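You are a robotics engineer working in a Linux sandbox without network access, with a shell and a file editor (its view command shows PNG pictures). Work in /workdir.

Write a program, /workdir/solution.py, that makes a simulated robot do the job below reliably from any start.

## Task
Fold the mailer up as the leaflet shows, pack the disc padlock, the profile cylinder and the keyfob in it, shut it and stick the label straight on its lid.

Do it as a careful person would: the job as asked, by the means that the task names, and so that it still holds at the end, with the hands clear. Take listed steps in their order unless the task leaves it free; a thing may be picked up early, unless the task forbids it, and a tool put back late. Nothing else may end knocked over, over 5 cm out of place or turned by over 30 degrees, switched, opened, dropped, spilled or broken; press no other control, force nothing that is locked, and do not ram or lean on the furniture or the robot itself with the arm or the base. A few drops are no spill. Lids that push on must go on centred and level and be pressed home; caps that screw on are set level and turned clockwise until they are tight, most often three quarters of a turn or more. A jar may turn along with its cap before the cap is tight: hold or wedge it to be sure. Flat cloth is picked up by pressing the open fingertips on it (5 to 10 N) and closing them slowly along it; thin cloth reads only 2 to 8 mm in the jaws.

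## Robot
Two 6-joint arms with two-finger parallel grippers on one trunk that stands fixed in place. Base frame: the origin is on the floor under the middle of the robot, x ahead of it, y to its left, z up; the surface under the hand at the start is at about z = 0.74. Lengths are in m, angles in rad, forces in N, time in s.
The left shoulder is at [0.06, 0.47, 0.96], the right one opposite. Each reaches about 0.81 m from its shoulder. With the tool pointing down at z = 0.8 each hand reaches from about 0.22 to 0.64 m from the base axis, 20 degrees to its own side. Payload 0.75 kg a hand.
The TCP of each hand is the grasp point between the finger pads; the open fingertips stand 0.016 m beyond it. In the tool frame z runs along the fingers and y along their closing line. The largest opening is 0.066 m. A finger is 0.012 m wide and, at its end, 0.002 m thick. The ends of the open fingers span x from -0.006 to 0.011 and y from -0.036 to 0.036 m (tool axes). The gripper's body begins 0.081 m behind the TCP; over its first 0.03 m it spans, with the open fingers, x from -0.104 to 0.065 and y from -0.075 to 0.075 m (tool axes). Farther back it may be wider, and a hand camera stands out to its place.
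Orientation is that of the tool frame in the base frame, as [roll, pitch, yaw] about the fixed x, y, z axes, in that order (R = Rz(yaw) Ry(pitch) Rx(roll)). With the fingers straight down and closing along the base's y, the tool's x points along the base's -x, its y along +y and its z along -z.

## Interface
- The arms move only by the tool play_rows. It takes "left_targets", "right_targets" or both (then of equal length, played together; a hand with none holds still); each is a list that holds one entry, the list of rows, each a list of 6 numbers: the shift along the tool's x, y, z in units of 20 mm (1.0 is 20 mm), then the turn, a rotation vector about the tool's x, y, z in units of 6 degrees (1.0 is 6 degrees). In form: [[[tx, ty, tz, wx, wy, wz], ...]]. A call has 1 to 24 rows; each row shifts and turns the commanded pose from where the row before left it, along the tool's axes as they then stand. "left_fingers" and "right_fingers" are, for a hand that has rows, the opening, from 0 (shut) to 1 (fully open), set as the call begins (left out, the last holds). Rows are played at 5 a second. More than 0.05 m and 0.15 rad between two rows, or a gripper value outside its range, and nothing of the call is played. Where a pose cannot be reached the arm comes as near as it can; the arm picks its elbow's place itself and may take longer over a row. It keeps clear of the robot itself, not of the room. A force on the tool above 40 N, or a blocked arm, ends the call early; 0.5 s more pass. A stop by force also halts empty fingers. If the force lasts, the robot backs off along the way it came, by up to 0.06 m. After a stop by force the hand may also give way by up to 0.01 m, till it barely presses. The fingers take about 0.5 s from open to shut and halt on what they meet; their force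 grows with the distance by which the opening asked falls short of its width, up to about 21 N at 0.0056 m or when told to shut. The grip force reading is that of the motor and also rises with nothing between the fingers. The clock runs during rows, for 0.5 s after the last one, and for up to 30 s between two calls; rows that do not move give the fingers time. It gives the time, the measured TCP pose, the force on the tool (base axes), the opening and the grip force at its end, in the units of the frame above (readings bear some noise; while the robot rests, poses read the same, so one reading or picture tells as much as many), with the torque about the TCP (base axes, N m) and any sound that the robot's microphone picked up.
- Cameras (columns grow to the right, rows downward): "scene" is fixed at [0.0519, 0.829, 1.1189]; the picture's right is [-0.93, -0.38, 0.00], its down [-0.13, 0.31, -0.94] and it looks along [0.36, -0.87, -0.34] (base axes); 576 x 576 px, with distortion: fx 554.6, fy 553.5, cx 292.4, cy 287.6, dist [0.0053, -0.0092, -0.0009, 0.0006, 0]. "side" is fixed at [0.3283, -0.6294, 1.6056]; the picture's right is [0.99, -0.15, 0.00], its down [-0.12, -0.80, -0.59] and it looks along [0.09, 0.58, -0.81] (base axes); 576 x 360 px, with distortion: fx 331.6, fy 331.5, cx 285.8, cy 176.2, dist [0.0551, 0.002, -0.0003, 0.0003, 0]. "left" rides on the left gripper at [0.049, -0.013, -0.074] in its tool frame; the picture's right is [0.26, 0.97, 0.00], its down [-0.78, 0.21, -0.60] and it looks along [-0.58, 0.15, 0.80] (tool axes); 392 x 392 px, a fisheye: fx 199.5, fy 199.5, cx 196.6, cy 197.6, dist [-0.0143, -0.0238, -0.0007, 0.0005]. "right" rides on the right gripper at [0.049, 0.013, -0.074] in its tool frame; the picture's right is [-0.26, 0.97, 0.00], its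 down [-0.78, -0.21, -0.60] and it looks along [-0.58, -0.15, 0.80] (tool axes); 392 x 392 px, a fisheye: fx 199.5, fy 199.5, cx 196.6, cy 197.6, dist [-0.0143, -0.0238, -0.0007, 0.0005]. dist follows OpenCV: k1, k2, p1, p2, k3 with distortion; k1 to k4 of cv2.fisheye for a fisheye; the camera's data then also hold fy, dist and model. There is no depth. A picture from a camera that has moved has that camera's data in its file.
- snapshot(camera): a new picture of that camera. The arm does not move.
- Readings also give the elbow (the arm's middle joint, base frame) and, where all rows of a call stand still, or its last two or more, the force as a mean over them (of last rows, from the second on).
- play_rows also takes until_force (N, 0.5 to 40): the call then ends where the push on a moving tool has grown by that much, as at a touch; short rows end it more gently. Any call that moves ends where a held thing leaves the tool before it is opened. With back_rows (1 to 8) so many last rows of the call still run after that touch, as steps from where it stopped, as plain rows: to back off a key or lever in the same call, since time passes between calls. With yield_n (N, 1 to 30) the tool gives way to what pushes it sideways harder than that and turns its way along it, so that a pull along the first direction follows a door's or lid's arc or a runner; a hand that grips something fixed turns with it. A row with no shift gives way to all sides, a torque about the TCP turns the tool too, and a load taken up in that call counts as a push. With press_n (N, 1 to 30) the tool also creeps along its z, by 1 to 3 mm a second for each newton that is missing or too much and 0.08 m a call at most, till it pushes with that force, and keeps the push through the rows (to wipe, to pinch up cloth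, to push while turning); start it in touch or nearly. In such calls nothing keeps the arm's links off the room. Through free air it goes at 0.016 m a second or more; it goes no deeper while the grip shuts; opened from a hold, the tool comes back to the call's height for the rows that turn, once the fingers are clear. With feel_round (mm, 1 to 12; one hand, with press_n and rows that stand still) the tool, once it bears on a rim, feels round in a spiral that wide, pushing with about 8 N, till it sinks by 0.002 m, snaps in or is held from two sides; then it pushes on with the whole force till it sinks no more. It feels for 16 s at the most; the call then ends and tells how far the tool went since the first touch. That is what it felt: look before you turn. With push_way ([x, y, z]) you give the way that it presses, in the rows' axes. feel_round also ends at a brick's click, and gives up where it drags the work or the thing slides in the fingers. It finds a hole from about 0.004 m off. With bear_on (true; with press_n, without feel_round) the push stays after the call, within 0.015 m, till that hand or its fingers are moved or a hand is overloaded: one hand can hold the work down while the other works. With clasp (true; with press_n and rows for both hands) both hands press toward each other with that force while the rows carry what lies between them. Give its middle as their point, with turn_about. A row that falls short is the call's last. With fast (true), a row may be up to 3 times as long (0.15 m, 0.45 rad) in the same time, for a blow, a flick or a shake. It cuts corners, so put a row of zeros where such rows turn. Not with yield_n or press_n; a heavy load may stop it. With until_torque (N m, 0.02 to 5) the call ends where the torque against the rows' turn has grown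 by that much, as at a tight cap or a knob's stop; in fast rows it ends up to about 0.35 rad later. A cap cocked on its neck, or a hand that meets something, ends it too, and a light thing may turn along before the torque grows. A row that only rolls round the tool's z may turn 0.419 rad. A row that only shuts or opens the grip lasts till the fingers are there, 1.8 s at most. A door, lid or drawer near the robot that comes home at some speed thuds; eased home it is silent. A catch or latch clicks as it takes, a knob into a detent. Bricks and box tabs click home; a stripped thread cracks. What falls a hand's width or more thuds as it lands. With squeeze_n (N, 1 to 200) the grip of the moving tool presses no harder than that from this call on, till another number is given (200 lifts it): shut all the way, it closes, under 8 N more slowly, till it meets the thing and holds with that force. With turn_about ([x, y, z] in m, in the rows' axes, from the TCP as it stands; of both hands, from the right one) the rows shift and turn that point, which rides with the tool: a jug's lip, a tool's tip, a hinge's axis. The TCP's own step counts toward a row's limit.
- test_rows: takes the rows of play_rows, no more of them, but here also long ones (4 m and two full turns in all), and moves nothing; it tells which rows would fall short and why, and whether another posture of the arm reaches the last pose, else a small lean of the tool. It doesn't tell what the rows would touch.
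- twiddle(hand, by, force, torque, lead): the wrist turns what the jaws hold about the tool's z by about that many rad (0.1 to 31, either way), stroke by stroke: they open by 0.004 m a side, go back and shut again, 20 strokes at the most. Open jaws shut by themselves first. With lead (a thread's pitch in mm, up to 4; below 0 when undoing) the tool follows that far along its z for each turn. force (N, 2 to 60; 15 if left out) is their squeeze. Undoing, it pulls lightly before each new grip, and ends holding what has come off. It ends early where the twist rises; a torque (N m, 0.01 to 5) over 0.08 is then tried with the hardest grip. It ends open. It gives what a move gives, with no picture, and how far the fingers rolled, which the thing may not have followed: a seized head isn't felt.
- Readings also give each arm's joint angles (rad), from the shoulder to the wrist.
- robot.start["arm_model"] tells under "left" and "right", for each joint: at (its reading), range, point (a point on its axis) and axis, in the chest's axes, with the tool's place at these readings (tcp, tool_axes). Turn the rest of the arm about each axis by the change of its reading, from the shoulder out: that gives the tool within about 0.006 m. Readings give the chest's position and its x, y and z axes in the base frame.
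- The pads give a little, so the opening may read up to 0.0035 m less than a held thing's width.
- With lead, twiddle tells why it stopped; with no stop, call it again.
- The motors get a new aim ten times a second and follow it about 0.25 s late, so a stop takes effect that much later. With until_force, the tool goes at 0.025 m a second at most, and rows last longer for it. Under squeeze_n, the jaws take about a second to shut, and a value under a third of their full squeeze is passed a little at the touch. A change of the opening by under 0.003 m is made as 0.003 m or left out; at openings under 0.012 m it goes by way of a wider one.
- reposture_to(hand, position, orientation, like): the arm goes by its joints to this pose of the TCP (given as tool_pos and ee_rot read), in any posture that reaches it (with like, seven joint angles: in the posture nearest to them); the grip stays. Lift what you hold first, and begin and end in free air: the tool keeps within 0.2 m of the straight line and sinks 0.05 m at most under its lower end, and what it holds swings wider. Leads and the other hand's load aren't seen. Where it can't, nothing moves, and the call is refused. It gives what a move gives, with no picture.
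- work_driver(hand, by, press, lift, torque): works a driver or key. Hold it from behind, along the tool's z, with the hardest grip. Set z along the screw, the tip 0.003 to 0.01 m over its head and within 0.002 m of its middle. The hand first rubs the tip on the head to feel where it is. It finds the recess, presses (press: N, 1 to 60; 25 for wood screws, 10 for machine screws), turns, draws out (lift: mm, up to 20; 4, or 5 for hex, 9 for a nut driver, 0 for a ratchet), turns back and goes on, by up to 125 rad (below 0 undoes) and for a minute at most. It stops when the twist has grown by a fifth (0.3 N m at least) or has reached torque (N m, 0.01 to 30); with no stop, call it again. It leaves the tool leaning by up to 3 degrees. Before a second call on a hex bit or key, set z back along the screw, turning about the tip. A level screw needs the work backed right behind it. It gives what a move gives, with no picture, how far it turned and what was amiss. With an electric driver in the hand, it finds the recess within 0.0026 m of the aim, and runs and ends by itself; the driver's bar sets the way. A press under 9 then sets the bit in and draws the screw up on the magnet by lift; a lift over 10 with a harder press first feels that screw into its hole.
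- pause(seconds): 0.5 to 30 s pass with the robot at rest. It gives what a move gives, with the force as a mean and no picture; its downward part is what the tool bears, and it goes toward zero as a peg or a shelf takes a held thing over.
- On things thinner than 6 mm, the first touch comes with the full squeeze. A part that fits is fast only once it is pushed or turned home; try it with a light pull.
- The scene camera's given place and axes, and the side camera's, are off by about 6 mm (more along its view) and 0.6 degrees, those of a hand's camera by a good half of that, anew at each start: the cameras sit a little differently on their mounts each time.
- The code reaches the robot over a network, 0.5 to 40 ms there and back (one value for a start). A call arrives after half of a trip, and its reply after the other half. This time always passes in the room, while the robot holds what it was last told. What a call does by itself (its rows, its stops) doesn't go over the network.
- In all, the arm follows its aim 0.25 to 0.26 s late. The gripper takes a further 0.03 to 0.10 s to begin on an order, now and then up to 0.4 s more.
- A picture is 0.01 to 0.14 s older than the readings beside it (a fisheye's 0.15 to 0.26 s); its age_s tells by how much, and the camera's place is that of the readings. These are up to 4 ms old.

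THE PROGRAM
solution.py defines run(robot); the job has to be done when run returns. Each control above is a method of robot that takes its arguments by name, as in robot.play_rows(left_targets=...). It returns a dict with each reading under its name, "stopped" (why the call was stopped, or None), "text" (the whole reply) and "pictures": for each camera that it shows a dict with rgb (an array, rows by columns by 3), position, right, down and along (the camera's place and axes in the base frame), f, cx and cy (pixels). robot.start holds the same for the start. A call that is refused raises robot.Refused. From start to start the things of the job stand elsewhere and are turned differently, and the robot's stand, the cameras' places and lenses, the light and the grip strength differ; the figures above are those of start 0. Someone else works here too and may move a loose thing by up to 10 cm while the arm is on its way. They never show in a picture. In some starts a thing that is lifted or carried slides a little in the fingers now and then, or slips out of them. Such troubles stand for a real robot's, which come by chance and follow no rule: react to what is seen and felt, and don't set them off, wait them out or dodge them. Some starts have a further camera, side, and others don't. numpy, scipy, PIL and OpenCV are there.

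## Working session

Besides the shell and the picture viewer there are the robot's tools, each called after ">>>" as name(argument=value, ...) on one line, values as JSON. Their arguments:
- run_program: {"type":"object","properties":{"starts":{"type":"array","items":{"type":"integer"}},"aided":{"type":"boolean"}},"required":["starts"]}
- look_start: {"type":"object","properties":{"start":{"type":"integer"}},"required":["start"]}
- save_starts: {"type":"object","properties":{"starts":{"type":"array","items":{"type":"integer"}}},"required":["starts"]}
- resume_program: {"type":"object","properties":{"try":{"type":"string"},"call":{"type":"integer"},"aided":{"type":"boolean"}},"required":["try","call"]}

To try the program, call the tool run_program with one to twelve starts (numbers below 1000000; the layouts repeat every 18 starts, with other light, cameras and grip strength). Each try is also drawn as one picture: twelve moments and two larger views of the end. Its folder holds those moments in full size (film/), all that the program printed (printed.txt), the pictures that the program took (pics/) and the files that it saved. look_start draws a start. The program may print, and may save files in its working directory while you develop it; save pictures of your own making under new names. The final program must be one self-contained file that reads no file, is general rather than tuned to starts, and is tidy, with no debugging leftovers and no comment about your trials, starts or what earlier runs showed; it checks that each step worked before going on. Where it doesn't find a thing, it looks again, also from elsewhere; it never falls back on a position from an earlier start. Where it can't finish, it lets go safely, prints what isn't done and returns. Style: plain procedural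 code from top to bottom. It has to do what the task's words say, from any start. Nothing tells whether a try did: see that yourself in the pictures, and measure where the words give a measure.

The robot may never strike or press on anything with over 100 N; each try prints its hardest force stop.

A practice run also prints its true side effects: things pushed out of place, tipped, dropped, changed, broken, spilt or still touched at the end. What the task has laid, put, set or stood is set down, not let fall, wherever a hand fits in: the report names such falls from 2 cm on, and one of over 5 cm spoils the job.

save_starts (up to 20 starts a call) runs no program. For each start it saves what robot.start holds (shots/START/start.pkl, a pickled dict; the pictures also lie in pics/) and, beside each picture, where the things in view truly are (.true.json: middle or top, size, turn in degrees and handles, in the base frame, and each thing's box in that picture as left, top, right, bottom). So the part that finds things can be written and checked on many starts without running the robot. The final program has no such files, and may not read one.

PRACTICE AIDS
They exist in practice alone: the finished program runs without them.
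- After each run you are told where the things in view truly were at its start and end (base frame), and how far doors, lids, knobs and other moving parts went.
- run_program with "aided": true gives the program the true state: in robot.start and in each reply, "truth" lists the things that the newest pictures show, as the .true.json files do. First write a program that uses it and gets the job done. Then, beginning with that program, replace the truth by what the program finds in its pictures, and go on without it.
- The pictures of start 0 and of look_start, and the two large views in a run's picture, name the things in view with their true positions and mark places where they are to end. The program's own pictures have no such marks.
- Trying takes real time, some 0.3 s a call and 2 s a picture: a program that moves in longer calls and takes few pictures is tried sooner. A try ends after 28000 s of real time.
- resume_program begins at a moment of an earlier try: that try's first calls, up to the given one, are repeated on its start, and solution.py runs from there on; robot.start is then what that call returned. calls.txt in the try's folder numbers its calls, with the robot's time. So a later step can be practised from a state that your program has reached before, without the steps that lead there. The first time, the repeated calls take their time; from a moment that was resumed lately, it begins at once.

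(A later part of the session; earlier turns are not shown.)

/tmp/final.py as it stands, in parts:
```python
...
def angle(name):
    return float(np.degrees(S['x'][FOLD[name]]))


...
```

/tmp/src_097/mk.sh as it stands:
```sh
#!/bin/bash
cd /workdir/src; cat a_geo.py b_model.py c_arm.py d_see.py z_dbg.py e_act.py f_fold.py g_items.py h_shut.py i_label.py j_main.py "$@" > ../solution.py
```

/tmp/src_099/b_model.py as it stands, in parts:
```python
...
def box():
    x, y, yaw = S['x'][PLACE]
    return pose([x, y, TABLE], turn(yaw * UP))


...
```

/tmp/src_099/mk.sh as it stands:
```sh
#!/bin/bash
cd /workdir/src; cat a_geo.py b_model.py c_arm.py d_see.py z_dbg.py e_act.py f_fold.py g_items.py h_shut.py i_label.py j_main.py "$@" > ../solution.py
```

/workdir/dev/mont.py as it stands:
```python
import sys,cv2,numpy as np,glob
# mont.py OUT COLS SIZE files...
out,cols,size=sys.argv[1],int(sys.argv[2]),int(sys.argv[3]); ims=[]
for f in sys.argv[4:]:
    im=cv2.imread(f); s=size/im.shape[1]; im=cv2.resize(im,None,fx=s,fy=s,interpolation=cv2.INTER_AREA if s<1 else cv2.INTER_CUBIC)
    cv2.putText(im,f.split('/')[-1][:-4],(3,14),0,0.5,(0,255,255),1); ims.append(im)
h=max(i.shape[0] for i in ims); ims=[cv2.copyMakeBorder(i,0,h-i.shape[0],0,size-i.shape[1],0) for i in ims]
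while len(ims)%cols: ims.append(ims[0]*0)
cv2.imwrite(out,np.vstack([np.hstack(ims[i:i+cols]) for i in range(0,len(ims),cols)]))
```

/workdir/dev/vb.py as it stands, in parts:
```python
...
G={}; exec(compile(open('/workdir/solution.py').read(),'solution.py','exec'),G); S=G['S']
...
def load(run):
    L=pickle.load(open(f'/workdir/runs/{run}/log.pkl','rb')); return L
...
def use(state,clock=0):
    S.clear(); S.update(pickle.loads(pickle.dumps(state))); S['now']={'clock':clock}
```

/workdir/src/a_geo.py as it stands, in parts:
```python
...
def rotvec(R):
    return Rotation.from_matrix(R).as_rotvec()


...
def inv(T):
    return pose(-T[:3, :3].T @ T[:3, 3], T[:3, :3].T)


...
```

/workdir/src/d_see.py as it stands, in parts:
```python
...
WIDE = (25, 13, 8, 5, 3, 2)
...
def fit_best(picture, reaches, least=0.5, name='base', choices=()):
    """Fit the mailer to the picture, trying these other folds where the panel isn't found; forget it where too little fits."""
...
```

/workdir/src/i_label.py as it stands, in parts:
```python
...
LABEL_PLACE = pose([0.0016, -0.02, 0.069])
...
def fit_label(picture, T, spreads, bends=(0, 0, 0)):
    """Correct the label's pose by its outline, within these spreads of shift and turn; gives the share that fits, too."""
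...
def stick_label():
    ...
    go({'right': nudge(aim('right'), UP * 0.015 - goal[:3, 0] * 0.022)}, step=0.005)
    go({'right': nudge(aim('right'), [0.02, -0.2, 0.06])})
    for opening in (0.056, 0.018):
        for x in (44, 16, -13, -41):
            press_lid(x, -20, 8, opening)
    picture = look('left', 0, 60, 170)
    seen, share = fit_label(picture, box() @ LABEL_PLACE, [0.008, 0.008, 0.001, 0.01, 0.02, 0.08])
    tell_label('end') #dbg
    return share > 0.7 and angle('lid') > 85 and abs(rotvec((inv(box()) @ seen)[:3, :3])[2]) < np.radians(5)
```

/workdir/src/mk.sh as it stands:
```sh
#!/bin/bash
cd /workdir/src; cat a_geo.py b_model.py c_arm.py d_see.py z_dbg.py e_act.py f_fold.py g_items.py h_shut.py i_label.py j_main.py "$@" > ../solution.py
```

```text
truly, at the start (base frame, m): mailer middle [0.305, 0.078, 0.741], turned -83.0 degrees; disc padlock middle [0.534, 0.313, 0.749], turned -169.0 degrees; mailer inside top [0.309, 0.078, 0.743], turned -83.0 degrees; profile cylinder middle [0.412, 0.32, 0.748], turned -10.0 degrees; keyfob middle [0.63, 0.393, 0.748], turned 85.0 degrees; label middle [0.615, -0.258, 0.815], turned -101.0 degrees; mailer right outer wall middle [0.322, -0.058, 0.741], turned to 0.0 degrees (shut 90.0, open 0.0); mailer right front ear middle [0.228, -0.06, 0.741], turned to -0.0 degrees (shut 90.0, open 0.0); mailer right wall top middle [0.327, -0.095, 0.741], turned to 0.0 degrees (shut 90.0, open 0.0); mailer front wall middle [0.211, 0.066, 0.741], turned to 0.0 degrees (shut 90.0, open 0.0); mailer right inner wall middle [0.332, -0.131, 0.741], turned to 0.0 degrees (shut 90.0, open 0.0); mailer right back ear middle [0.414, -0.037, 0.741], turned to 0.0 degrees (shut 90.0, open 0.0); mailer back wall middle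 [0.4, 0.09, 0.741], turned to -0.0 degrees (shut 90.0, open 0.0); mailer left inner wall middle [0.279, 0.286, 0.741], turned to 0.0 degrees (shut 90.0, open 0.0); mailer right lid wing middle [0.507, -0.015, 0.741], turned to 0.0 degrees (shut 90.0, open 0.0); mailer left wall top middle [0.283, 0.25, 0.741], turned to 0.0 degrees (shut 90.0, open 0.0)
truly, at the end (base frame, m): mailer middle [0.409, 0.084, 0.741], turned -87.0 degrees; disc padlock middle [0.41, 0.086, 0.752], turned 93.0 degrees; mailer inside top [0.413, 0.085, 0.743], turned -87.0 degrees; profile cylinder middle [0.414, 0.027, 0.751], turned -177.0 degrees; keyfob middle [0.406, 0.144, 0.751], turned -178.0 degrees; label middle [0.412, 0.062, 0.808], turned -87.0 degrees; mailer left wall top middle [0.403, 0.184, 0.808], turned to 91.8 degrees (shut 90.0, open 0.0); mailer lid middle [0.41, 0.084, 0.806], turned to 91.5 degrees (shut 90.0, open 0.0); mailer left lid wing middle [0.405, 0.175, 0.781], turned to 93.7 degrees (shut 90.0, open 0.0); mailer left inner wall middle [0.404, 0.181, 0.775], turned to 87.6 degrees (shut 90.0, open 0.0); mailer left outer wall middle [0.403, 0.188, 0.775], turned to 89.6 degrees (shut 90.0, open 0.0); mailer left front ear middle [0.369, 0.182, 0.774], turned to 89.5 degrees (shut 90.0, open 0.0); mailer left back ear middle [0.437, 0.186, 0.773], turned to 89.6 degrees (shut 90.0, open 0.0); mailer right wall top middle [0.415, -0.016, 0.808], turned to 93.6 degrees (shut 90.0, open 0.0); mailer back wall middle [0.47, 0.088, 0.775], turned to 90.7 degrees (shut 90.0, open 0.0); mailer front wall middle [0.347, 0.081, 0.775], turned to 89.4 degrees (shut 90.0, open 0.0)
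truly, parts that move: mailer right outer wall turns from 90 (shut) to 0 (open) degrees: 0 at the start, -1.6 to 90.4 on the way, 89.6 at the end; mailer right front ear turns from 90 (shut) to 0 (open) degrees: -0 at the start, -13.4 to 165.2 on the way, 89.5 at the end; mailer right wall top turns from 90 (shut) to 0 (open) degrees: 0 at the start, -0.1 to 98.1 on the way, 93.6 at the end; mailer front wall turns from 90 (shut) to 0 (open) degrees: 0 at the start, 0 to 92.2 on the way, 89.4 at the end; mailer right inner wall turns from 90 (shut) to 0 (open) degrees: 0 at the start, 0 to 110.5 on the way, 85.8 at the end; mailer right back ear turns from 90 (shut) to 0 (open) degrees: 0 at the start, -14.8 to 164.9 on the way, 89.6 at the end; mailer back wall turns from 90 (shut) to 0 (open) degrees: -0 at the start, -0 to 91.1 on the way, 90.7 at the end; mailer left inner wall turns from 90 (shut) to 0 (open) degrees: 0 at the start, 0 to 110.8 on the way, 87.6 at the end

start 87: the program ran to its end; ended at 1544 s after 1064 calls; force stops 1, the hardest at 40 N; side effects: none; picture: runs/101_start87/film.png
truly, at the start (base frame, m): mailer middle [0.323, 0.012, 0.741], turned -58.0 degrees; disc padlock middle [0.505, 0.297, 0.749], turned 32.0 degrees; mailer inside top [0.326, 0.014, 0.743], turned -58.0 degrees; profile cylinder middle [0.255, 0.37, 0.748], turned -112.0 degrees; keyfob middle [0.628, 0.254, 0.748], turned 68.0 degrees; label middle [0.419, -0.285, 0.815], turned -121.0 degrees; mailer left lid wing middle [0.423, 0.211, 0.741], turned to 0.0 degrees (shut 90.0, open 0.0); mailer right outer wall middle [0.395, -0.105, 0.741], turned to 0.0 degrees (shut 90.0, open 0.0); mailer right front ear middle [0.31, -0.146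, 0.741], turned to -0.0 degrees (shut 90.0, open 0.0); mailer left back ear middle [0.336, 0.17, 0.741], turned to 0.0 degrees (shut 90.0, open 0.0); mailer right wall top middle [0.414, -0.136, 0.741], turned to 0.0 degrees (shut 90.0, open 0.0); mailer front wall middle [0.242, -0.037, 0.741], turned to 0.0 degrees (shut 90.0, open 0.0); mailer right inner wall middle [0.433, -0.167, 0.741], turned to 0.0 degrees (shut 90.0, open 0.0); mailer right back ear middle [0.469, -0.047, 0.741], turned to 0.0 degrees (shut 90.0, open 0.0); mailer back wall middle [0.404, 0.062, 0.741], turned to -0.0 degrees (shut 90.0, open 0.0); mailer lid middle [0.483, 0.111, 0.741], turned to -0.0 degrees (shut 90.0, open 0.0)
truly, at the end (base frame, m): mailer middle [0.406, 0.096, 0.741], turned -93.0 degrees; disc padlock middle [0.407, 0.089, 0.752], turned -84.0 degrees; mailer inside top [0.41, 0.096, 0.743], turned -93.0 degrees; profile cylinder middle [0.404, 0.033, 0.751], turned -2.0 degrees; keyfob middle [0.408, 0.148, 0.751], turned 177.0 degrees; label middle [0.406, 0.075, 0.808], turned -93.0 degrees; mailer left wall top middle [0.41, 0.196, 0.808], turned to 92.9 degrees (shut 90.0, open 0.0); mailer lid middle [0.407, 0.096, 0.806], turned to 91.5 degrees (shut 90.0, open 0.0); mailer left lid wing middle [0.411, 0.186, 0.781], turned to 94.3 degrees (shut 90.0, open 0.0); mailer left inner wall middle [0.41, 0.192, 0.775], turned to 86.5 degrees (shut 90.0, open 0.0); mailer left outer wall middle [0.411, 0.2, 0.775], turned to 89.6 degrees (shut 90.0, open 0.0); mailer left front ear middle [0.376, 0.198, 0.774], turned to 89.5 degrees (shut 90.0, open 0.0); mailer left back ear middle [0.444, 0.195, 0.773], turned to 89.6 degrees (shut 90.0, open 0.0); mailer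 right wall top middle [0.402, -0.004, 0.808], turned to 93.1 degrees (shut 90.0, open 0.0); mailer back wall middle [0.467, 0.093, 0.775], turned to 90.7 degrees (shut 90.0, open 0.0); mailer front wall middle [0.344, 0.099, 0.775], turned to 89.4 degrees (shut 90.0, open 0.0)
truly, parts that move: mailer left lid wing turns from 90 (shut) to 0 (open) degrees: 0 at the start, -26.4 to 159.1 on the way, 94.3 at the end; mailer right outer wall turns from 90 (shut) to 0 (open) degrees: 0 at the start, -2 to 90.4 on the way, 89.6 at the end; mailer right front ear turns from 90 (shut) to 0 (open) degrees: -0 at the start, -21.2 to 161.9 on the way, 89.5 at the end; mailer left back ear turns from 90 (shut) to 0 (open) degrees: 0 at the start, -16.9 to 161.8 on the way, 89.6 at the end; mailer right wall top turns from 90 (shut) to 0 (open) degrees: 0 at the start, -0.3 to 98.4 on the way, 93.1 at the end; mailer front wall turns from 90 (shut) to 0 (open) degrees: 0 at the start, 0 to 92.2 on the way, 89.4 at the end; mailer right inner wall turns from 90 (shut) to 0 (open) degrees: 0 at the start, 0 to 110.8 on the way, 86.3 at the end; mailer right back ear turns from 90 (shut) to 0 (open) degrees: 0 at the start, -16.9 to 163 on the way, 89.6 at the end
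Stopped at sticking the label on: it did not work. Not done: sticking the label on.

start 88: the program ran to its end; ended at 1499 s after 1020 calls; force stops 0; side effects: none; picture: runs/101_start88/film.png
truly, at the start (base frame, m): mailer middle [0.279, 0.025, 0.741], turned -89.0 degrees; disc padlock middle [0.319, 0.392, 0.749], turned -54.0 degrees; mailer inside top [0.283, 0.025, 0.743], turned -89.0 degrees; profile cylinder middle [0.503, 0.36, 0.748], turned 54.0 degrees; keyfob middle [0.478, 0.262, 0.748], turned -86.0 degrees; label middle [0.48, -0.378, 0.815], turned -125.0 degrees; mailer right outer wall middle [0.282, -0.112, 0.741], turned to 0.0 degrees (shut 90.0, open 0.0); mailer left inner wall middle [0.275, 0.235, 0.741], turned to 0.0 degrees (shut 90.0, open 0.0); mailer left wall top middle [0.276, 0.199, 0.741], turned to 0.0 degrees (shut 90.0, open 0.0); mailer left back ear middle [0.37, 0.155, 0.741], turned to 0.0 degrees (shut 90.0, open 0.0); mailer right back ear middle [0.376, -0.1, 0.741], turned to 0.0 degrees (shut 90.0, open 0.0); mailer right wall top middle [0.283, -0.149, 0.741], turned to 0.0 degrees (shut 90.0, open 0.0); mailer left outer wall middle [0.276, 0.162, 0.741], turned to 0.0 degrees (shut 90.0, open 0.0); mailer back wall middle [0.374, 0.027, 0.741], turned to -0.0 degrees (shut 90.0, open 0.0); mailer right front ear middle [0.188, -0.104, 0.741], turned to -0.0 degrees (shut 90.0, open 0.0); mailer front wall middle [0.185, 0.023, 0.741], turned to 0.0 degrees (shut 90.0, open 0.0)
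truly, at the end (base frame, m): mailer middle [0.398, 0.083, 0.741], turned -85.0 degrees; disc padlock middle [0.397, 0.082, 0.752], turned 101.0 degrees; mailer inside top [0.402, 0.083, 0.743], turned -85.0 degrees; profile cylinder middle [0.404, 0.024, 0.751], turned -174.0 degrees; keyfob middle [0.393, 0.141, 0.751], turned -176.0 degrees; label middle [0.401, 0.06, 0.808], turned -85.0 degrees; mailer left wall top middle [0.389, 0.183, 0.808], turned to 92.4 degrees (shut 90.0, open 0.0); mailer lid middle [0.399, 0.083, 0.806], turned to 91.5 degrees (shut 90.0, open 0.0); mailer left lid wing middle [0.391, 0.173, 0.781], turned to 95.3 degrees (shut 90.0, open 0.0); mailer left inner wall middle [0.39, 0.179, 0.775], turned to 87.0 degrees (shut 90.0, open 0.0); mailer left outer wall middle [0.389, 0.186, 0.775], turned to 89.6 degrees (shut 90.0, open 0.0); mailer left front ear middle [0.355, 0.18, 0.774], turned to 89.5 degrees (shut 90.0, open 0.0); mailer left back ear middle [0.423, 0.186, 0.773], turned to 89.6 degrees (shut 90.0, open 0.0); mailer right wall top middle [0.407, -0.017, 0.808], turned to 93.5 degrees (shut 90.0, open 0.0); mailer back wall middle [0.459, 0.088, 0.775], turned to 90.8 degrees (shut 90.0, open 0.0); mailer front wall middle [0.337, 0.078, 0.775], turned to 89.4 degrees (shut 90.0, open 0.0)
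truly, parts that move: mailer right outer wall turns from 90 (shut) to 0 (open) degrees: 0 at the start, -3.5 to 90.4 on the way, 89.6 at the end; mailer left inner wall turns from 90 (shut) to 0 (open) degrees: 0 at the start, 0 to 110.5 on the way, 87 at the end; mailer left wall top turns from 90 (shut) to 0 (open) degrees: 0 at the start, -0.2 to 99.1 on the way, 92.4 at the end; mailer left back ear turns from 90 (shut) to 0 (open) degrees: 0 at the start, -14.8 to 162 on the way, 89.6 at the end; mailer right back ear turns from 90 (shut) to 0 (open) degrees: 0 at the start, -14.8 to 162.7 on the way, 89.6 at the end; mailer right wall top turns from 90 (shut) to 0 (open) degrees: 0 at the start, -0.3 to 98 on the way, 93.5 at the end; mailer left outer wall turns from 90 (shut) to 0 (open) degrees: 0 at the start, -0.1 to 90.4 on the way, 89.6 at the end; mailer back wall turns from 90 (shut) to 0 (open) degrees: -0 at the start, -0 to 91.1 on the way, 90.8 at the end
Stopped at sticking the label on: it did not work. Not done: sticking the label on.

start 89: the program ran to its end; ended at 1424 s after 970 calls; force stops 0; side effects: none; picture: runs/101_start89/film.png
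truly, at the start (base frame, m): mailer middle [0.284, 0.098, 0.741], turned -123.0 degrees; disc padlock middle [0.458, 0.31, 0.749], turned -139.0 degrees; mailer inside top [0.287, 0.095, 0.743], turned -123.0 degrees; profile cylinder middle [0.618, 0.406, 0.748], turned 127.0 degrees; keyfob middle [0.623, 0.213, 0.748], turned 121.0 degrees; label middle [0.517, -0.266, 0.815], turned -94.0 degrees; mailer left inner wall middle [0.397, 0.275, 0.741], turned to 0.0 degrees (shut 90.0, open 0.0); mailer left wall top middle [0.377, 0.244, 0.741], turned to 0.0 degrees (shut 90.0, open 0.0); mailer left outer wall middle [0.358, 0.213, 0.741], turned to 0.0 degrees (shut 90.0, open 0.0); mailer left front ear middle [0.273, 0.255, 0.741], turned to -0.0 degrees (shut 90.0, open 0.0); mailer left back ear middle [0.431, 0.155, 0.741], turned to 0.0 degrees (shut 90.0, open 0.0); mailer right back ear middle [0.294, -0.06, 0.741], turned to 0.0 degrees (shut 90.0, open 0.0); mailer right outer wall middle [0.21, -0.018, 0.741], turned to 0.0 degrees (shut 90.0, open 0.0); mailer right wall top middle [0.19, -0.049, 0.741], turned to 0.0 degrees (shut 90.0, open 0.0); mailer back wall middle [0.364, 0.046, 0.741], turned to -0.0 degrees (shut 90.0, open 0.0); mailer right lid wing middle [0.38, -0.103, 0.741], turned to 0.0 degrees (shut 90.0, open 0.0)
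truly, at the end (base frame, m): mailer middle [0.4, 0.082, 0.741], turned -86.0 degrees; disc padlock middle [0.398, 0.081, 0.752], turned 94.0 degrees; mailer inside top [0.404, 0.082, 0.743], turned -86.0 degrees; profile cylinder middle [0.403, 0.026, 0.751], turned 4.0 degrees; keyfob middle [0.396, 0.141, 0.751], turned 3.0 degrees; label middle [0.404, 0.061, 0.808], turned -86.0 degrees; mailer left wall top middle [0.393, 0.182, 0.808], turned to 91.3 degrees (shut 90.0, open 0.0); mailer lid middle [0.401, 0.082, 0.806], turned to 91.5 degrees (shut 90.0, open 0.0); mailer left lid wing middle [0.395, 0.171, 0.781], turned to 97.2 degrees (shut 90.0, open 0.0); mailer left inner wall middle [0.394, 0.178, 0.775], turned to 88.0 degrees (shut 90.0, open 0.0); mailer left outer wall middle [0.393, 0.185, 0.775], turned to 89.6 degrees (shut 90.0, open 0.0); mailer left front ear middle [0.359, 0.179, 0.774], turned to 89.5 degrees (shut 90.0, open 0.0); mailer left back ear middle [0.427, 0.184, 0.773], turned to 89.6 degrees (shut 90.0, open 0.0); mailer right wall top middle [0.407, -0.018, 0.808], turned to 93.6 degrees (shut 90.0, open 0.0); mailer back wall middle [0.461, 0.086, 0.775], turned to 90.7 degrees (shut 90.0, open 0.0); mailer front wall middle [0.339, 0.078, 0.775], turned to 89.4 degrees (shut 90.0, open 0.0)
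truly, parts that move: mailer left inner wall turns from 90 (shut) to 0 (open) degrees: 0 at the start, 0 to 110.8 on the way, 88 at the end; mailer left wall top turns from 90 (shut) to 0 (open) degrees: 0 at the start, 0 to 98.5 on the way, 91.3 at the end; mailer left outer wall turns from 90 (shut) to 0 (open) degrees: 0 at the start, -0.1 to 90.5 on the way, 89.6 at the end; mailer left front ear turns from 90 (shut) to 0 (open) degrees: -0 at the start, -41 to 166.6 on the way, 89.5 at the end; mailer left back ear turns from 90 (shut) to 0 (open) degrees: 0 at the start, -15 to 162.5 on the way, 89.6 at the end; mailer right back ear turns from 90 (shut) to 0 (open) degrees: 0 at the start, -15 to 161.5 on the way, 89.6 at the end; mailer right outer wall turns from 90 (shut) to 0 (open) degrees: 0 at the start, -1.4 to 90.4 on the way, 89.6 at the end; mailer right wall top turns from 90 (shut) to 0 (open) degrees: 0 at the start, -0.2 to 98.8 on the way, 93.6 at the end

start 90: the program ran to its end; ended at 1431 s after 983 calls; force stops 0; side effects: none; picture: runs/101_start90/film.png
truly, at the start (base frame, m): mailer middle [0.303, -0.057, 0.741], turned -99.0 degrees; disc padlock middle [0.339, 0.295, 0.749], turned 136.0 degrees; mailer inside top [0.307, -0.058, 0.743], turned -99.0 degrees; profile cylinder middle [0.463, 0.396, 0.748], turned 71.0 degrees; keyfob middle [0.546, 0.231, 0.748], turned -11.0 degrees; label middle [0.437, -0.392, 0.815], turned -122.0 degrees; mailer left inner wall middle [0.335, 0.151, 0.741], turned to 0.0 degrees (shut 90.0, open 0.0); mailer left wall top middle [0.33, 0.115, 0.741], turned to 0.0 degrees (shut 90.0, open 0.0); mailer left outer wall middle [0.324, 0.078, 0.741], turned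 to 0.0 degrees (shut 90.0, open 0.0); mailer front wall middle [0.209, -0.043, 0.741], turned to 0.0 degrees (shut 90.0, open 0.0); mailer left back ear middle [0.415, 0.055, 0.741], turned to 0.0 degrees (shut 90.0, open 0.0); mailer right outer wall middle [0.282, -0.193, 0.741], turned to 0.0 degrees (shut 90.0, open 0.0); mailer back wall middle [0.397, -0.072, 0.741], turned to -0.0 degrees (shut 90.0, open 0.0); mailer right front ear middle [0.191, -0.169, 0.741], turned to -0.0 degrees (shut 90.0, open 0.0); mailer left front ear middle [0.23, 0.083, 0.741], turned to -0.0 degrees (shut 90.0, open 0.0); mailer right wall top middle [0.277, -0.229, 0.741], turned to 0.0 degrees (shut 90.0, open 0.0)
truly, at the end (base frame, m): mailer middle [0.398, 0.088, 0.741], turned -86.0 degrees; disc padlock middle [0.4, 0.087, 0.752], turned -85.0 degrees; mailer inside top [0.402, 0.088, 0.743], turned -86.0 degrees; profile cylinder middle [0.403, 0.03, 0.751], turned -176.0 degrees; keyfob middle [0.394, 0.146, 0.751], turned -177.0 degrees; label middle [0.399, 0.067, 0.808], turned -86.0 degrees; mailer left wall top middle [0.391, 0.188, 0.808], turned to 93.1 degrees (shut 90.0, open 0.0); mailer lid middle [0.399, 0.088, 0.806], turned to 91.5 degrees (shut 90.0, open 0.0); mailer left lid wing middle [0.392, 0.177, 0.781], turned to 95.3 degrees (shut 90.0, open 0.0); mailer left inner wall middle [0.391, 0.184, 0.775], turned to 86.3 degrees (shut 90.0, open 0.0); mailer left outer wall middle [0.39, 0.191, 0.775], turned to 89.6 degrees (shut 90.0, open 0.0); mailer left back ear middle [0.424, 0.19, 0.773], turned to 89.6 degrees (shut 90.0, open 0.0); mailer left front ear middle [0.357, 0.185, 0.774], turned to 89.5 degrees (shut 90.0, open 0.0); mailer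 right wall top middle [0.405, -0.012, 0.808], turned to 93.7 degrees (shut 90.0, open 0.0); mailer back wall middle [0.459, 0.092, 0.775], turned to 90.7 degrees (shut 90.0, open 0.0); mailer front wall middle [0.336, 0.083, 0.775], turned to 89.4 degrees (shut 90.0, open 0.0)
truly, parts that move: mailer left inner wall turns from 90 (shut) to 0 (open) degrees: 0 at the start, 0 to 111.2 on the way, 86.3 at the end; mailer left wall top turns from 90 (shut) to 0 (open) degrees: 0 at the start, -0.1 to 98.4 on the way, 93.1 at the end; mailer left outer wall turns from 90 (shut) to 0 (open) degrees: 0 at the start, -0.1 to 90.4 on the way, 89.6 at the end; mailer front wall turns from 90 (shut) to 0 (open) degrees: 0 at the start, 0 to 92.1 on the way, 89.4 at the end; mailer left back ear turns from 90 (shut) to 0 (open) degrees: 0 at the start, -14.1 to 161.2 on the way, 89.6 at the end; mailer right outer wall turns from 90 (shut) to 0 (open) degrees: 0 at the start, -3.1 to 90.4 on the way, 89.6 at the end; mailer back wall turns from 90 (shut) to 0 (open) degrees: -0 at the start, -0 to 91.1 on the way, 90.7 at the end; mailer right front ear turns from 90 (shut) to 0 (open) degrees: -0 at the start, -16.7 to 162.9 on the way, 89.5 at the end

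start 91: the program ran to its end; ended at 1432 s after 984 calls; force stops 0; side effects: none; picture: runs/101_start91/film.png
truly, at the start (base frame, m): mailer middle [0.328, 0.007, 0.741], turned -118.0 degrees; disc padlock middle [0.646, 0.17, 0.749], turned 54.0 degrees; mailer inside top [0.332, 0.005, 0.743], turned -118.0 degrees; profile cylinder middle [0.367, 0.352, 0.748], turned 133.0 degrees; keyfob middle [0.605, 0.354, 0.748], turned -87.0 degrees; label middle [0.628, -0.393, 0.815], turned -56.0 degrees; mailer right back ear middle [0.35, -0.15, 0.741], turned to 0.0 degrees (shut 90.0, open 0.0); mailer back wall middle [0.412, -0.038, 0.741], turned to -0.0 degrees (shut 90.0, open 0.0); mailer right outer wall middle [0.263, -0.113, 0.741], turned to 0.0 degrees (shut 90.0, open 0.0); mailer right wall top middle [0.246, -0.146, 0.741], turned to 0.0 degrees (shut 90.0, open 0.0); mailer right lid wing middle [0.439, -0.186, 0.741], turned to 0.0 degrees (shut 90.0, open 0.0); mailer lid middle [0.494, -0.083, 0.741], turned to -0.0 degrees (shut 90.0, open 0.0); mailer right inner wall middle [0.228, -0.178, 0.741], turned to 0.0 degrees (shut 90.0, open 0.0); mailer right front ear middle [0.185, -0.06, 0.741], turned to -0.0 degrees (shut 90.0, open 0.0); mailer front wall middle [0.245, 0.052, 0.741], turned to 0.0 degrees (shut 90.0, open 0.0); mailer left inner wall middle [0.429, 0.192, 0.741], turned to 0.0 degrees (shut 90.0, open 0.0)
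truly, at the end (base frame, m): mailer middle [0.41, 0.088, 0.741], turned -88.0 degrees; disc padlock middle [0.41, 0.086, 0.752], turned -89.0 degrees; mailer inside top [0.414, 0.088, 0.743], turned -88.0 degrees; profile cylinder middle [0.413, 0.029, 0.751], turned 2.0 degrees; keyfob middle [0.408, 0.145, 0.751], turned -179.0 degrees; label middle [0.409, 0.067, 0.808], turned -88.0 degrees; mailer left wall top middle [0.406, 0.188, 0.808], turned to 90.8 degrees (shut 90.0, open 0.0); mailer lid middle [0.41, 0.088, 0.806], turned to 91.5 degrees (shut 90.0, open 0.0); mailer left lid wing middle [0.408, 0.178, 0.781], turned to 93.8 degrees (shut 90.0, open 0.0); mailer left inner wall middle [0.406, 0.184, 0.775], turned to 88.6 degrees (shut 90.0, open 0.0); mailer left outer wall middle [0.406, 0.191, 0.775], turned to 89.6 degrees (shut 90.0, open 0.0); mailer left back ear middle [0.44, 0.189, 0.773], turned to 89.6 degrees (shut 90.0, open 0.0); mailer right wall top middle [0.413, -0.012, 0.808], turned to 93.6 degrees (shut 90.0, open 0.0); mailer left front ear middle [0.372, 0.187, 0.774], turned to 89.5 degrees (shut 90.0, open 0.0); mailer back wall middle [0.471, 0.09, 0.775], turned to 90.7 degrees (shut 90.0, open 0.0); mailer front wall middle [0.348, 0.086, 0.775], turned to 89.4 degrees (shut 90.0, open 0.0)
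truly, parts that move: mailer right back ear turns from 90 (shut) to 0 (open) degrees: 0 at the start, -17.1 to 162.8 on the way, 89.6 at the end; mailer back wall turns from 90 (shut) to 0 (open) degrees: -0 at the start, -0 to 91.1 on the way, 90.7 at the end; mailer right outer wall turns from 90 (shut) to 0 (open) degrees: 0 at the start, -3.4 to 90.4 on the way, 89.6 at the end; mailer right wall top turns from 90 (shut) to 0 (open) degrees: 0 at the start, -0.1 to 98.1 on the way, 93.6 at the end; mailer right lid wing turns from 90 (shut) to 0 (open) degrees: 0 at the start, 0 to 161.9 on the way, 96.2 at the end; mailer lid turns from 90 (shut) to 0 (open) degrees: -0 at the start, -10.3 to 91.5 on the way, 91.5 at the end; mailer right inner wall turns from 90 (shut) to 0 (open) degrees: 0 at the start, 0 to 106 on the way, 85.8 at the end; mailer right front ear turns from 90 (shut) to 0 (open) degrees: -0 at the start, -13.9 to 164.1 on the way, 89.5 at the end

start 92: the program ran to its end; ended at 1434 s after 976 calls; force stops 0; side effects: none; picture: runs/101_start92/film.png
truly, at the start (base frame, m): mailer middle [0.292, -0.008, 0.741], turned -63.0 degrees; disc padlock middle [0.585, 0.332, 0.749], turned 41.0 degrees; mailer inside top [0.296, -0.007, 0.743], turned -63.0 degrees; profile cylinder middle [0.442, 0.353, 0.748], turned 134.0 degrees; keyfob middle [0.493, 0.261, 0.748], turned -22.0 degrees; label middle [0.567, -0.322, 0.815], turned -121.0 degrees; mailer left lid wing middle [0.407, 0.182, 0.741], turned to 0.0 degrees (shut 90.0, open 0.0); mailer left back ear middle [0.317, 0.148, 0.741], turned to 0.0 degrees (shut 90.0, open 0.0); mailer front wall middle [0.208, -0.052, 0.741], turned to 0.0 degrees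 (shut 90.0, open 0.0); mailer tuck flap middle [0.539, 0.119, 0.741], turned to -0.0 degrees (shut 90.0, open 0.0); mailer lid middle [0.46, 0.078, 0.741], turned to -0.0 degrees (shut 90.0, open 0.0); mailer right outer wall middle [0.355, -0.13, 0.741], turned to 0.0 degrees (shut 90.0, open 0.0); mailer left inner wall middle [0.196, 0.178, 0.741], turned to 0.0 degrees (shut 90.0, open 0.0); mailer right front ear middle [0.267, -0.165, 0.741], turned to -0.0 degrees (shut 90.0, open 0.0); mailer left wall top middle [0.212, 0.146, 0.741], turned to 0.0 degrees (shut 90.0, open 0.0); mailer back wall middle [0.377, 0.035, 0.741], turned to -0.0 degrees (shut 90.0, open 0.0)
truly, at the end (base frame, m): mailer middle [0.389, 0.091, 0.741], turned -84.0 degrees; disc padlock middle [0.387, 0.09, 0.752], turned -87.0 degrees; mailer inside top [0.393, 0.092, 0.743], turned -84.0 degrees; profile cylinder middle [0.394, 0.033, 0.751], turned 6.0 degrees; keyfob middle [0.381, 0.148, 0.751], turned -175.0 degrees; label middle [0.393, 0.069, 0.808], turned -84.0 degrees; mailer left wall top middle [0.379, 0.191, 0.809], turned to 90.3 degrees (shut 90.0, open 0.0); mailer lid middle [0.389, 0.092, 0.806], turned to 91.5 degrees (shut 90.0, open 0.0); mailer left lid wing middle [0.381, 0.181, 0.781], turned to 94.8 degrees (shut 90.0, open 0.0); mailer left inner wall middle [0.379, 0.187, 0.775], turned to 89.1 degrees (shut 90.0, open 0.0); mailer left outer wall middle [0.378, 0.194, 0.775], turned to 89.6 degrees (shut 90.0, open 0.0); mailer left front ear middle [0.345, 0.188, 0.774], turned to 89.5 degrees (shut 90.0, open 0.0); mailer left back ear middle [0.412, 0.194, 0.773], turned to 89.6 degrees (shut 90.0, open 0.0); mailer right wall top middle [0.399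, -0.008, 0.808], turned to 93.6 degrees (shut 90.0, open 0.0); mailer back wall middle [0.449, 0.098, 0.775], turned to 90.7 degrees (shut 90.0, open 0.0); mailer front wall middle [0.327, 0.085, 0.775], turned to 89.4 degrees (shut 90.0, open 0.0)
truly, parts that move: mailer left lid wing turns from 90 (shut) to 0 (open) degrees: 0 at the start, -26.7 to 161.3 on the way, 94.8 at the end; mailer left back ear turns from 90 (shut) to 0 (open) degrees: 0 at the start, -17.7 to 162.2 on the way, 89.6 at the end; mailer front wall turns from 90 (shut) to 0 (open) degrees: 0 at the start, 0 to 91.4 on the way, 89.4 at the end; mailer tuck flap turns from 90 (shut) to 0 (open) degrees: -0 at the start, -1 to 109.3 on the way, 88.1 at the end; mailer lid turns from 90 (shut) to 0 (open) degrees: -0 at the start, -10.9 to 91.5 on the way, 91.5 at the end; mailer right outer wall turns from 90 (shut) to 0 (open) degrees: 0 at the start, -2.6 to 90.4 on the way, 89.6 at the end; mailer left inner wall turns from 90 (shut) to 0 (open) degrees: 0 at the start, 0 to 110.6 on the way, 89.1 at the end; mailer right front ear turns from 90 (shut) to 0 (open) degrees: -0 at the start, -16.4 to 162.1 on the way, 89.5 at the end

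start 93: the program ran to its end; ended at 1497 s after 1035 calls; force stops 0; side effects: none; picture: runs/101_start93/film.png
truly, at the start (base frame, m): mailer middle [0.271, 0.135, 0.741], turned -105.0 degrees; disc padlock middle [0.439, 0.44, 0.749], turned 42.0 degrees; mailer inside top [0.275, 0.134, 0.743], turned -105.0 degrees; profile cylinder middle [0.481, 0.286, 0.748], turned 109.0 degrees; keyfob middle [0.601, 0.202, 0.748], turned 162.0 degrees; label middle [0.533, -0.281, 0.815], turned -101.0 degrees; mailer right back ear middle [0.33, -0.012, 0.741], turned to 0.0 degrees (shut 90.0, open 0.0); mailer right lid wing middle [0.425, -0.026, 0.741], turned to 0.0 degrees (shut 90.0, open 0.0); mailer right outer wall middle [0.237, 0.003, 0.741], turned to 0.0 degrees (shut 90.0, open 0.0); mailer right wall top middle [0.227, -0.033, 0.741], turned to 0.0 degrees (shut 90.0, open 0.0); mailer right inner wall middle [0.218, -0.068, 0.741], turned to 0.0 degrees (shut 90.0, open 0.0); mailer back wall middle [0.363, 0.111, 0.741], turned to -0.0 degrees (shut 90.0, open 0.0); mailer lid middle [0.454, 0.088, 0.741], turned to -0.0 degrees (shut 90.0, open 0.0); mailer right front ear middle [0.148, 0.036, 0.741], turned to -0.0 degrees (shut 90.0, open 0.0); mailer tuck flap middle [0.54, 0.065, 0.741], turned to -0.0 degrees (shut 90.0, open 0.0); mailer left inner wall middle [0.324, 0.339, 0.741], turned to 0.0 degrees (shut 90.0, open 0.0)
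truly, at the end (base frame, m): mailer middle [0.396, 0.088, 0.741], turned -87.0 degrees; disc padlock middle [0.397, 0.086, 0.752], turned -87.0 degrees; mailer inside top [0.4, 0.089, 0.743], turned -87.0 degrees; profile cylinder middle [0.398, 0.029, 0.751], turned 3.0 degrees; keyfob middle [0.395, 0.145, 0.751], turned -178.0 degrees; label middle [0.4, 0.069, 0.808], turned -88.0 degrees; mailer left wall top middle [0.391, 0.189, 0.808], turned to 91.0 degrees (shut 90.0, open 0.0); mailer lid middle [0.397, 0.088, 0.806], turned to 91.5 degrees (shut 90.0, open 0.0); mailer left lid wing middle [0.393, 0.178, 0.781], turned to 95.2 degrees (shut 90.0, open 0.0); mailer left inner wall middle [0.391, 0.185, 0.775], turned to 88.4 degrees (shut 90.0, open 0.0); mailer left outer wall middle [0.391, 0.192, 0.775], turned to 89.6 degrees (shut 90.0, open 0.0); mailer left front ear middle [0.357, 0.187, 0.774], turned to 89.5 degrees (shut 90.0, open 0.0); mailer left back ear middle [0.425, 0.19, 0.773], turned to 89.6 degrees (shut 90.0, open 0.0); mailer right wall top middle [0.401, -0.012, 0.808], turned to 93.7 degrees (shut 90.0, open 0.0); mailer back wall middle [0.457, 0.092, 0.775], turned to 90.7 degrees (shut 90.0, open 0.0); mailer front wall middle [0.335, 0.085, 0.775], turned to 89.4 degrees (shut 90.0, open 0.0)
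truly, parts that move: mailer right back ear turns from 90 (shut) to 0 (open) degrees: 0 at the start, -18 to 163.6 on the way, 89.6 at the end; mailer right lid wing turns from 90 (shut) to 0 (open) degrees: 0 at the start, 0 to 162 on the way, 96.4 at the end; mailer right outer wall turns from 90 (shut) to 0 (open) degrees: 0 at the start, -2.6 to 90.4 on the way, 89.6 at the end; mailer right wall top turns from 90 (shut) to 0 (open) degrees: 0 at the start, -0.1 to 98.1 on the way, 93.7 at the end; mailer right inner wall turns from 90 (shut) to 0 (open) degrees: 0 at the start, 0 to 104.7 on the way, 85.6 at the end; mailer back wall turns from 90 (shut) to 0 (open) degrees: -0 at the start, -0 to 91.1 on the way, 90.7 at the end; mailer lid turns from 90 (shut) to 0 (open) degrees: -0 at the start, -11.7 to 91.5 on the way, 91.5 at the end; mailer right front ear turns from 90 (shut) to 0 (open) degrees: -0 at the start, -12.3 to 161.7 on the way, 89.5 at the end

start 94: the program ran to its end; ended at 1437 s after 972 calls; force stops 0; side effects: none; picture: runs/101_start94/film.png
truly, at the start (base frame, m): mailer middle [0.271, 0.143, 0.741], turned -100.0 degrees; disc padlock middle [0.397, 0.33, 0.749], turned 36.0 degrees; mailer inside top [0.275, 0.142, 0.743], turned -100.0 degrees; profile cylinder middle [0.435, 0.478, 0.748], turned 145.0 degrees; keyfob middle [0.555, 0.42, 0.748], turned 130.0 degrees; label middle [0.465, -0.291, 0.815], turned -71.0 degrees; mailer right outer wall middle [0.247, 0.008, 0.741], turned to 0.0 degrees (shut 90.0, open 0.0); mailer right wall top middle [0.24, -0.028, 0.741], turned to 0.0 degrees (shut 90.0, open 0.0); mailer right back ear middle [0.34, 0.001, 0.741], turned to 0.0 degrees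 (shut 90.0, open 0.0); mailer right inner wall middle [0.234, -0.064, 0.741], turned to 0.0 degrees (shut 90.0, open 0.0); mailer right front ear middle [0.156, 0.034, 0.741], turned to -0.0 degrees (shut 90.0, open 0.0); mailer right lid wing middle [0.436, -0.006, 0.741], turned to 0.0 degrees (shut 90.0, open 0.0); mailer back wall middle [0.365, 0.126, 0.741], turned to -0.0 degrees (shut 90.0, open 0.0); mailer front wall middle [0.178, 0.16, 0.741], turned to 0.0 degrees (shut 90.0, open 0.0); mailer left inner wall middle [0.308, 0.35, 0.741], turned to 0.0 degrees (shut 90.0, open 0.0); mailer left wall top middle [0.302, 0.314, 0.741], turned to 0.0 degrees (shut 90.0, open 0.0)
truly, at the end (base frame, m): mailer middle [0.398, 0.086, 0.741], turned -87.0 degrees; disc padlock middle [0.399, 0.084, 0.752], turned -81.0 degrees; mailer inside top [0.402, 0.086, 0.743], turned -87.0 degrees; profile cylinder middle [0.402, 0.027, 0.751], turned -178.0 degrees; keyfob middle [0.393, 0.143, 0.751], turned 2.0 degrees; label middle [0.399, 0.065, 0.808], turned -88.0 degrees; mailer left wall top middle [0.394, 0.186, 0.808], turned to 90.9 degrees (shut 90.0, open 0.0); mailer lid middle [0.399, 0.086, 0.806], turned to 91.5 degrees (shut 90.0, open 0.0); mailer left lid wing middle [0.395, 0.176, 0.781], turned to 95.0 degrees (shut 90.0, open 0.0); mailer left inner wall middle [0.394, 0.182, 0.775], turned to 88.5 degrees (shut 90.0, open 0.0); mailer left outer wall middle [0.393, 0.19, 0.775], turned to 89.6 degrees (shut 90.0, open 0.0); mailer left front ear middle [0.359, 0.185, 0.774], turned to 89.5 degrees (shut 90.0, open 0.0); mailer left back ear middle [0.427, 0.188, 0.773], turned to 89.6 degrees (shut 90.0, open 0.0); mailer right wall top middle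 [0.403, -0.014, 0.808], turned to 93.4 degrees (shut 90.0, open 0.0); mailer back wall middle [0.459, 0.089, 0.775], turned to 90.7 degrees (shut 90.0, open 0.0); mailer front wall middle [0.336, 0.083, 0.775], turned to 89.4 degrees (shut 90.0, open 0.0)
truly, parts that move: mailer right outer wall turns from 90 (shut) to 0 (open) degrees: 0 at the start, -5.5 to 90.4 on the way, 89.6 at the end; mailer right wall top turns from 90 (shut) to 0 (open) degrees: 0 at the start, -0.1 to 98.5 on the way, 93.4 at the end; mailer right back ear turns from 90 (shut) to 0 (open) degrees: 0 at the start, -14.6 to 164.1 on the way, 89.6 at the end; mailer right inner wall turns from 90 (shut) to 0 (open) degrees: 0 at the start, 0 to 110.5 on the way, 86 at the end; mailer right front ear turns from 90 (shut) to 0 (open) degrees: -0 at the start, -11.1 to 164 on the way, 89.5 at the end; mailer right lid wing turns from 90 (shut) to 0 (open) degrees: 0 at the start, 0 to 163.2 on the way, 97.4 at the end; mailer back wall turns from 90 (shut) to 0 (open) degrees: -0 at the start, -0 to 91.1 on the way, 90.7 at the end; mailer front wall turns from 90 (shut) to 0 (open) degrees: 0 at the start, 0 to 92.2 on the way, 89.4 at the end
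```

```bash
cd /workdir/runs; for s in 87 88; do ls 101_start$s/pics/*.png | tail -1; done; python3 ../dev/mont.py /workdir/v/l.png 2 520 $(ls 101_start87/pics/*.png | tail -1) $(ls 101_start88/pics/*.png | tail -1) $(ls 101_start87/film/*.png | tail -1) $(ls 101_start88/film/*.png | tail -1); head -3 101_start84/calls.txt | cut -c1-200; grep -i "force\|stop" 101_start84/calls.txt 101_start87/calls.txt | cut -c1-220 | head; cat 101_start87/printed.txt | tail -3
```

```text
101_start87/pics/992_left.png
101_start88/pics/998_right.png
1 1.2 s reposture_to
2 2.2 s reposture_to
3 2.2 s snapshot
Stopped at sticking the label on: it did not work. Not done: sticking the label on.
```

View /workdir/v/l.png

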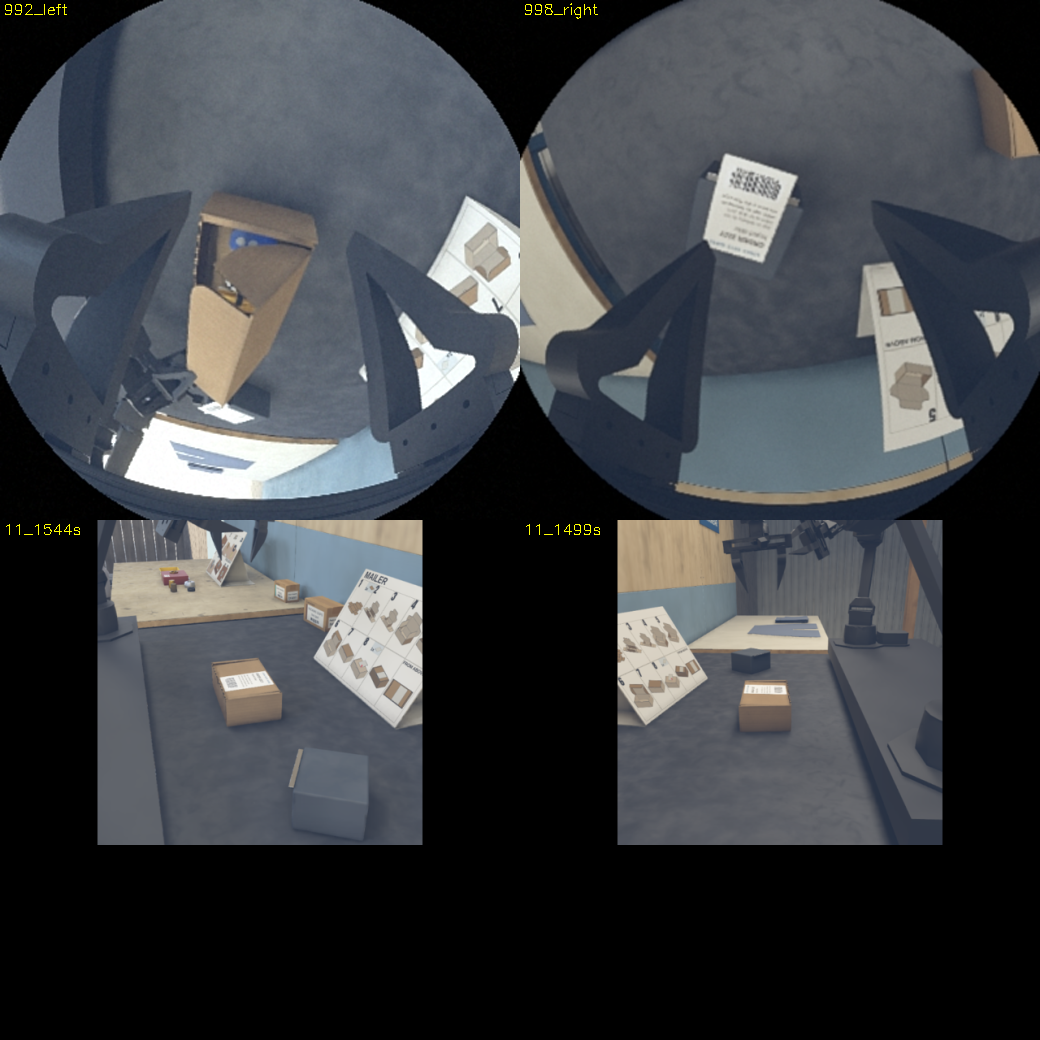

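```bash
cd /workdir/src; ./mk.sh; cd ../dev; cat vb.py | head -30; cat > le.py <<'E'
"""le.py GLOB : replay the last look and label check"""
from vb import *
import glob
G['trace']=lambda *a:None
for d in sorted(glob.glob('/workdir/runs/%s*'%sys.argv[1])):
    if not os.path.exists(d+'/ck_20.pkl'): continue
    L=load(os.path.basename(d)); e=[e for e in L if e[0]=='picture'][-1]; use(e[2]); p=e[1]
    a0=angle('lid'); ok=fit_best(p,WIDE[1:],0.65)
    seen,share=fit_label(p,box()@LABEL_PLACE,[0.008,0.008,0.001,0.01,0.02,0.08])
    print(os.path.basename(d)[4:],ok,'lid %.1f>%.1f back %.1f share %.2f yaw %.1f'%(a0,angle('lid'),angle('back'),share,np.degrees(rotvec((inv(box())@seen)[:3,:3])[2])),np.round((inv(box())@seen)[:3,3]*1000))
E
python3 le.py 09[579]
```

```text
"""offline vision bench helpers"""
import pickle, sys, os, numpy as np, cv2
G={}; exec(compile(open('/workdir/solution.py').read(),'solution.py','exec'),G); S=G['S']
globals().update({k:v for k,v in G.items() if not k.startswith('__')})
def load(run):
    L=pickle.load(open(f'/workdir/runs/{run}/log.pkl','rb')); return L
def pics(run):
    L=load(run); out=[]
    for i,e in enumerate(L):
        if e[0]=='picture':
            nxt=next((t for t in L[i:] if t[0]=='truth'),None)
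            out.append((e[3],e[1],e[2],nxt))
    return out
def use(state,clock=0):
    S.clear(); S.update(pickle.loads(pickle.dumps(state))); S['now']={'clock':clock}
start43 True lid 91.2>91.9 back 89.9 share 1.00 yaw -0.5 [ -0. -21.  70.]
start44 True lid 91.0>90.8 back 90.3 share 1.00 yaw -0.5 [ -0. -19.  70.]
start45 True lid 91.3>91.5 back 88.9 share 1.00 yaw -0.7 [  2. -20.  70.]
start46 True lid 91.1>83.6 back 90.0 share 1.00 yaw -1.0 [ -0. -22.  70.]
start47 True lid 90.8>84.3 back 89.5 share 1.00 yaw -0.5 [  1. -20.  70.]
start48 True lid 92.0>88.4 back 87.6 share 1.00 yaw -0.1 [  2. -18.  70.]
start49 True lid 91.3>92.0 back 89.5 share 1.00 yaw -0.6 [  5. -21.  69.]
start50 True lid 92.2>84.4 back 89.6 share 0.96 yaw -1.0 [  0. -20.  69.]
start52 True lid 91.2>83.9 back 89.8 share 1.00 yaw -1.1 [  0. -19.  69.]
start53 True lid 91.2>91.6 back 90.5 share 0.99 yaw -0.9 [  4. -24.  70.]
start55 True lid 91.6>91.4 back 90.0 share 1.00 yaw -0.7 [  1. -23.  70.]
start54 True lid 91.8>91.8 back 90.0 share 1.00 yaw -0.8 [ -0. -20.  70.]
start56 True lid 91.4>90.9 back 90.3 share 1.00 yaw -0.8 [ -0. -19.  70.]
start57 True lid 90.8>84.1 back 89.2 share 1.00 yaw -0.9 [ -0. -23.  69.]
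start58 True lid 91.1>91.7 back 89.8 share 1.00 yaw -0.9 [  5. -22.  70.]
start59 True lid 91.5>85.6 back 88.0 share 0.93 yaw -1.1 [  3. -20.  70.]
start60 True lid 91.5>91.3 back 90.1 share 1.00 yaw -0.8 [  1. -22.  71.]
start61 True lid 91.9>91.2 back 90.8 share 0.90 yaw -0.2 [ -1. -22.  70.]
start65 True lid 91.2>91.7 back 90.0 share 1.00 yaw -0.7 [  0. -21.  71.]
start66 True lid 91.3>84.4 back 89.0 share 1.00 yaw -0.6 [  1. -19.  70.]
start69 True lid 91.5>92.4 back 89.4 share 0.90 yaw -1.0 [ -0. -23.  70.]
start70 True lid 91.0>91.5 back 88.8 share 1.00 yaw -1.3 [  4. -25.  70.]
start71 True lid 90.8>91.3 back 90.2 share 1.00 yaw -0.7 [  2. -22.  70.]
start72 True lid 91.6>84.5 back 89.3 share 1.00 yaw -0.2 [  0. -20.  69.]
start73 True lid 91.8>91.8 back 90.2 share 1.00 yaw -0.5 [ -1. -23.  70.]
start74 True lid 91.1>91.7 back 89.8 share 1.00 yaw -0.2 [  0. -20.  70.]
start75 True lid 91.0>90.0 back 91.4 share 1.00 yaw -0.6 [ -0. -21.  70.]
start76 True lid 91.3>84.9 back 88.9 share 1.00 yaw -0.7 [  0. -20.  71.]
start77 True lid 91.1>91.4 back 90.0 share 1.00 yaw -0.1 [ -0. -21.  71.]
start78 True lid 91.2>91.6 back 89.9 share 1.00 yaw -0.6 [  2. -22.  70.]
start79 True lid 91.3>83.9 back 89.5 share 1.00 yaw -0.1 [ -2. -20.  70.]
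start80 True lid 91.6>92.0 back 90.2 share 1.00 yaw -0.2 [ -1. -20.  70.]
start81 True lid 91.5>90.1 back 90.9 share 1.00 yaw -0.8 [ -1. -22.  69.]
start82 True lid 91.2>84.6 back 89.4 share 1.00 yaw -1.5 [  0. -22.  70.]
```

```bash
cd /workdir/src; sed -i "s/ and angle('lid') > 85 and abs(/ and abs(/" i_label.py; grep -n "return share" i_label.py; ./mk.sh
```

```text
136:    return share > 0.7 and abs(rotvec((inv(box()) @ seen)[:3, :3])[2]) < np.radians(5)
```

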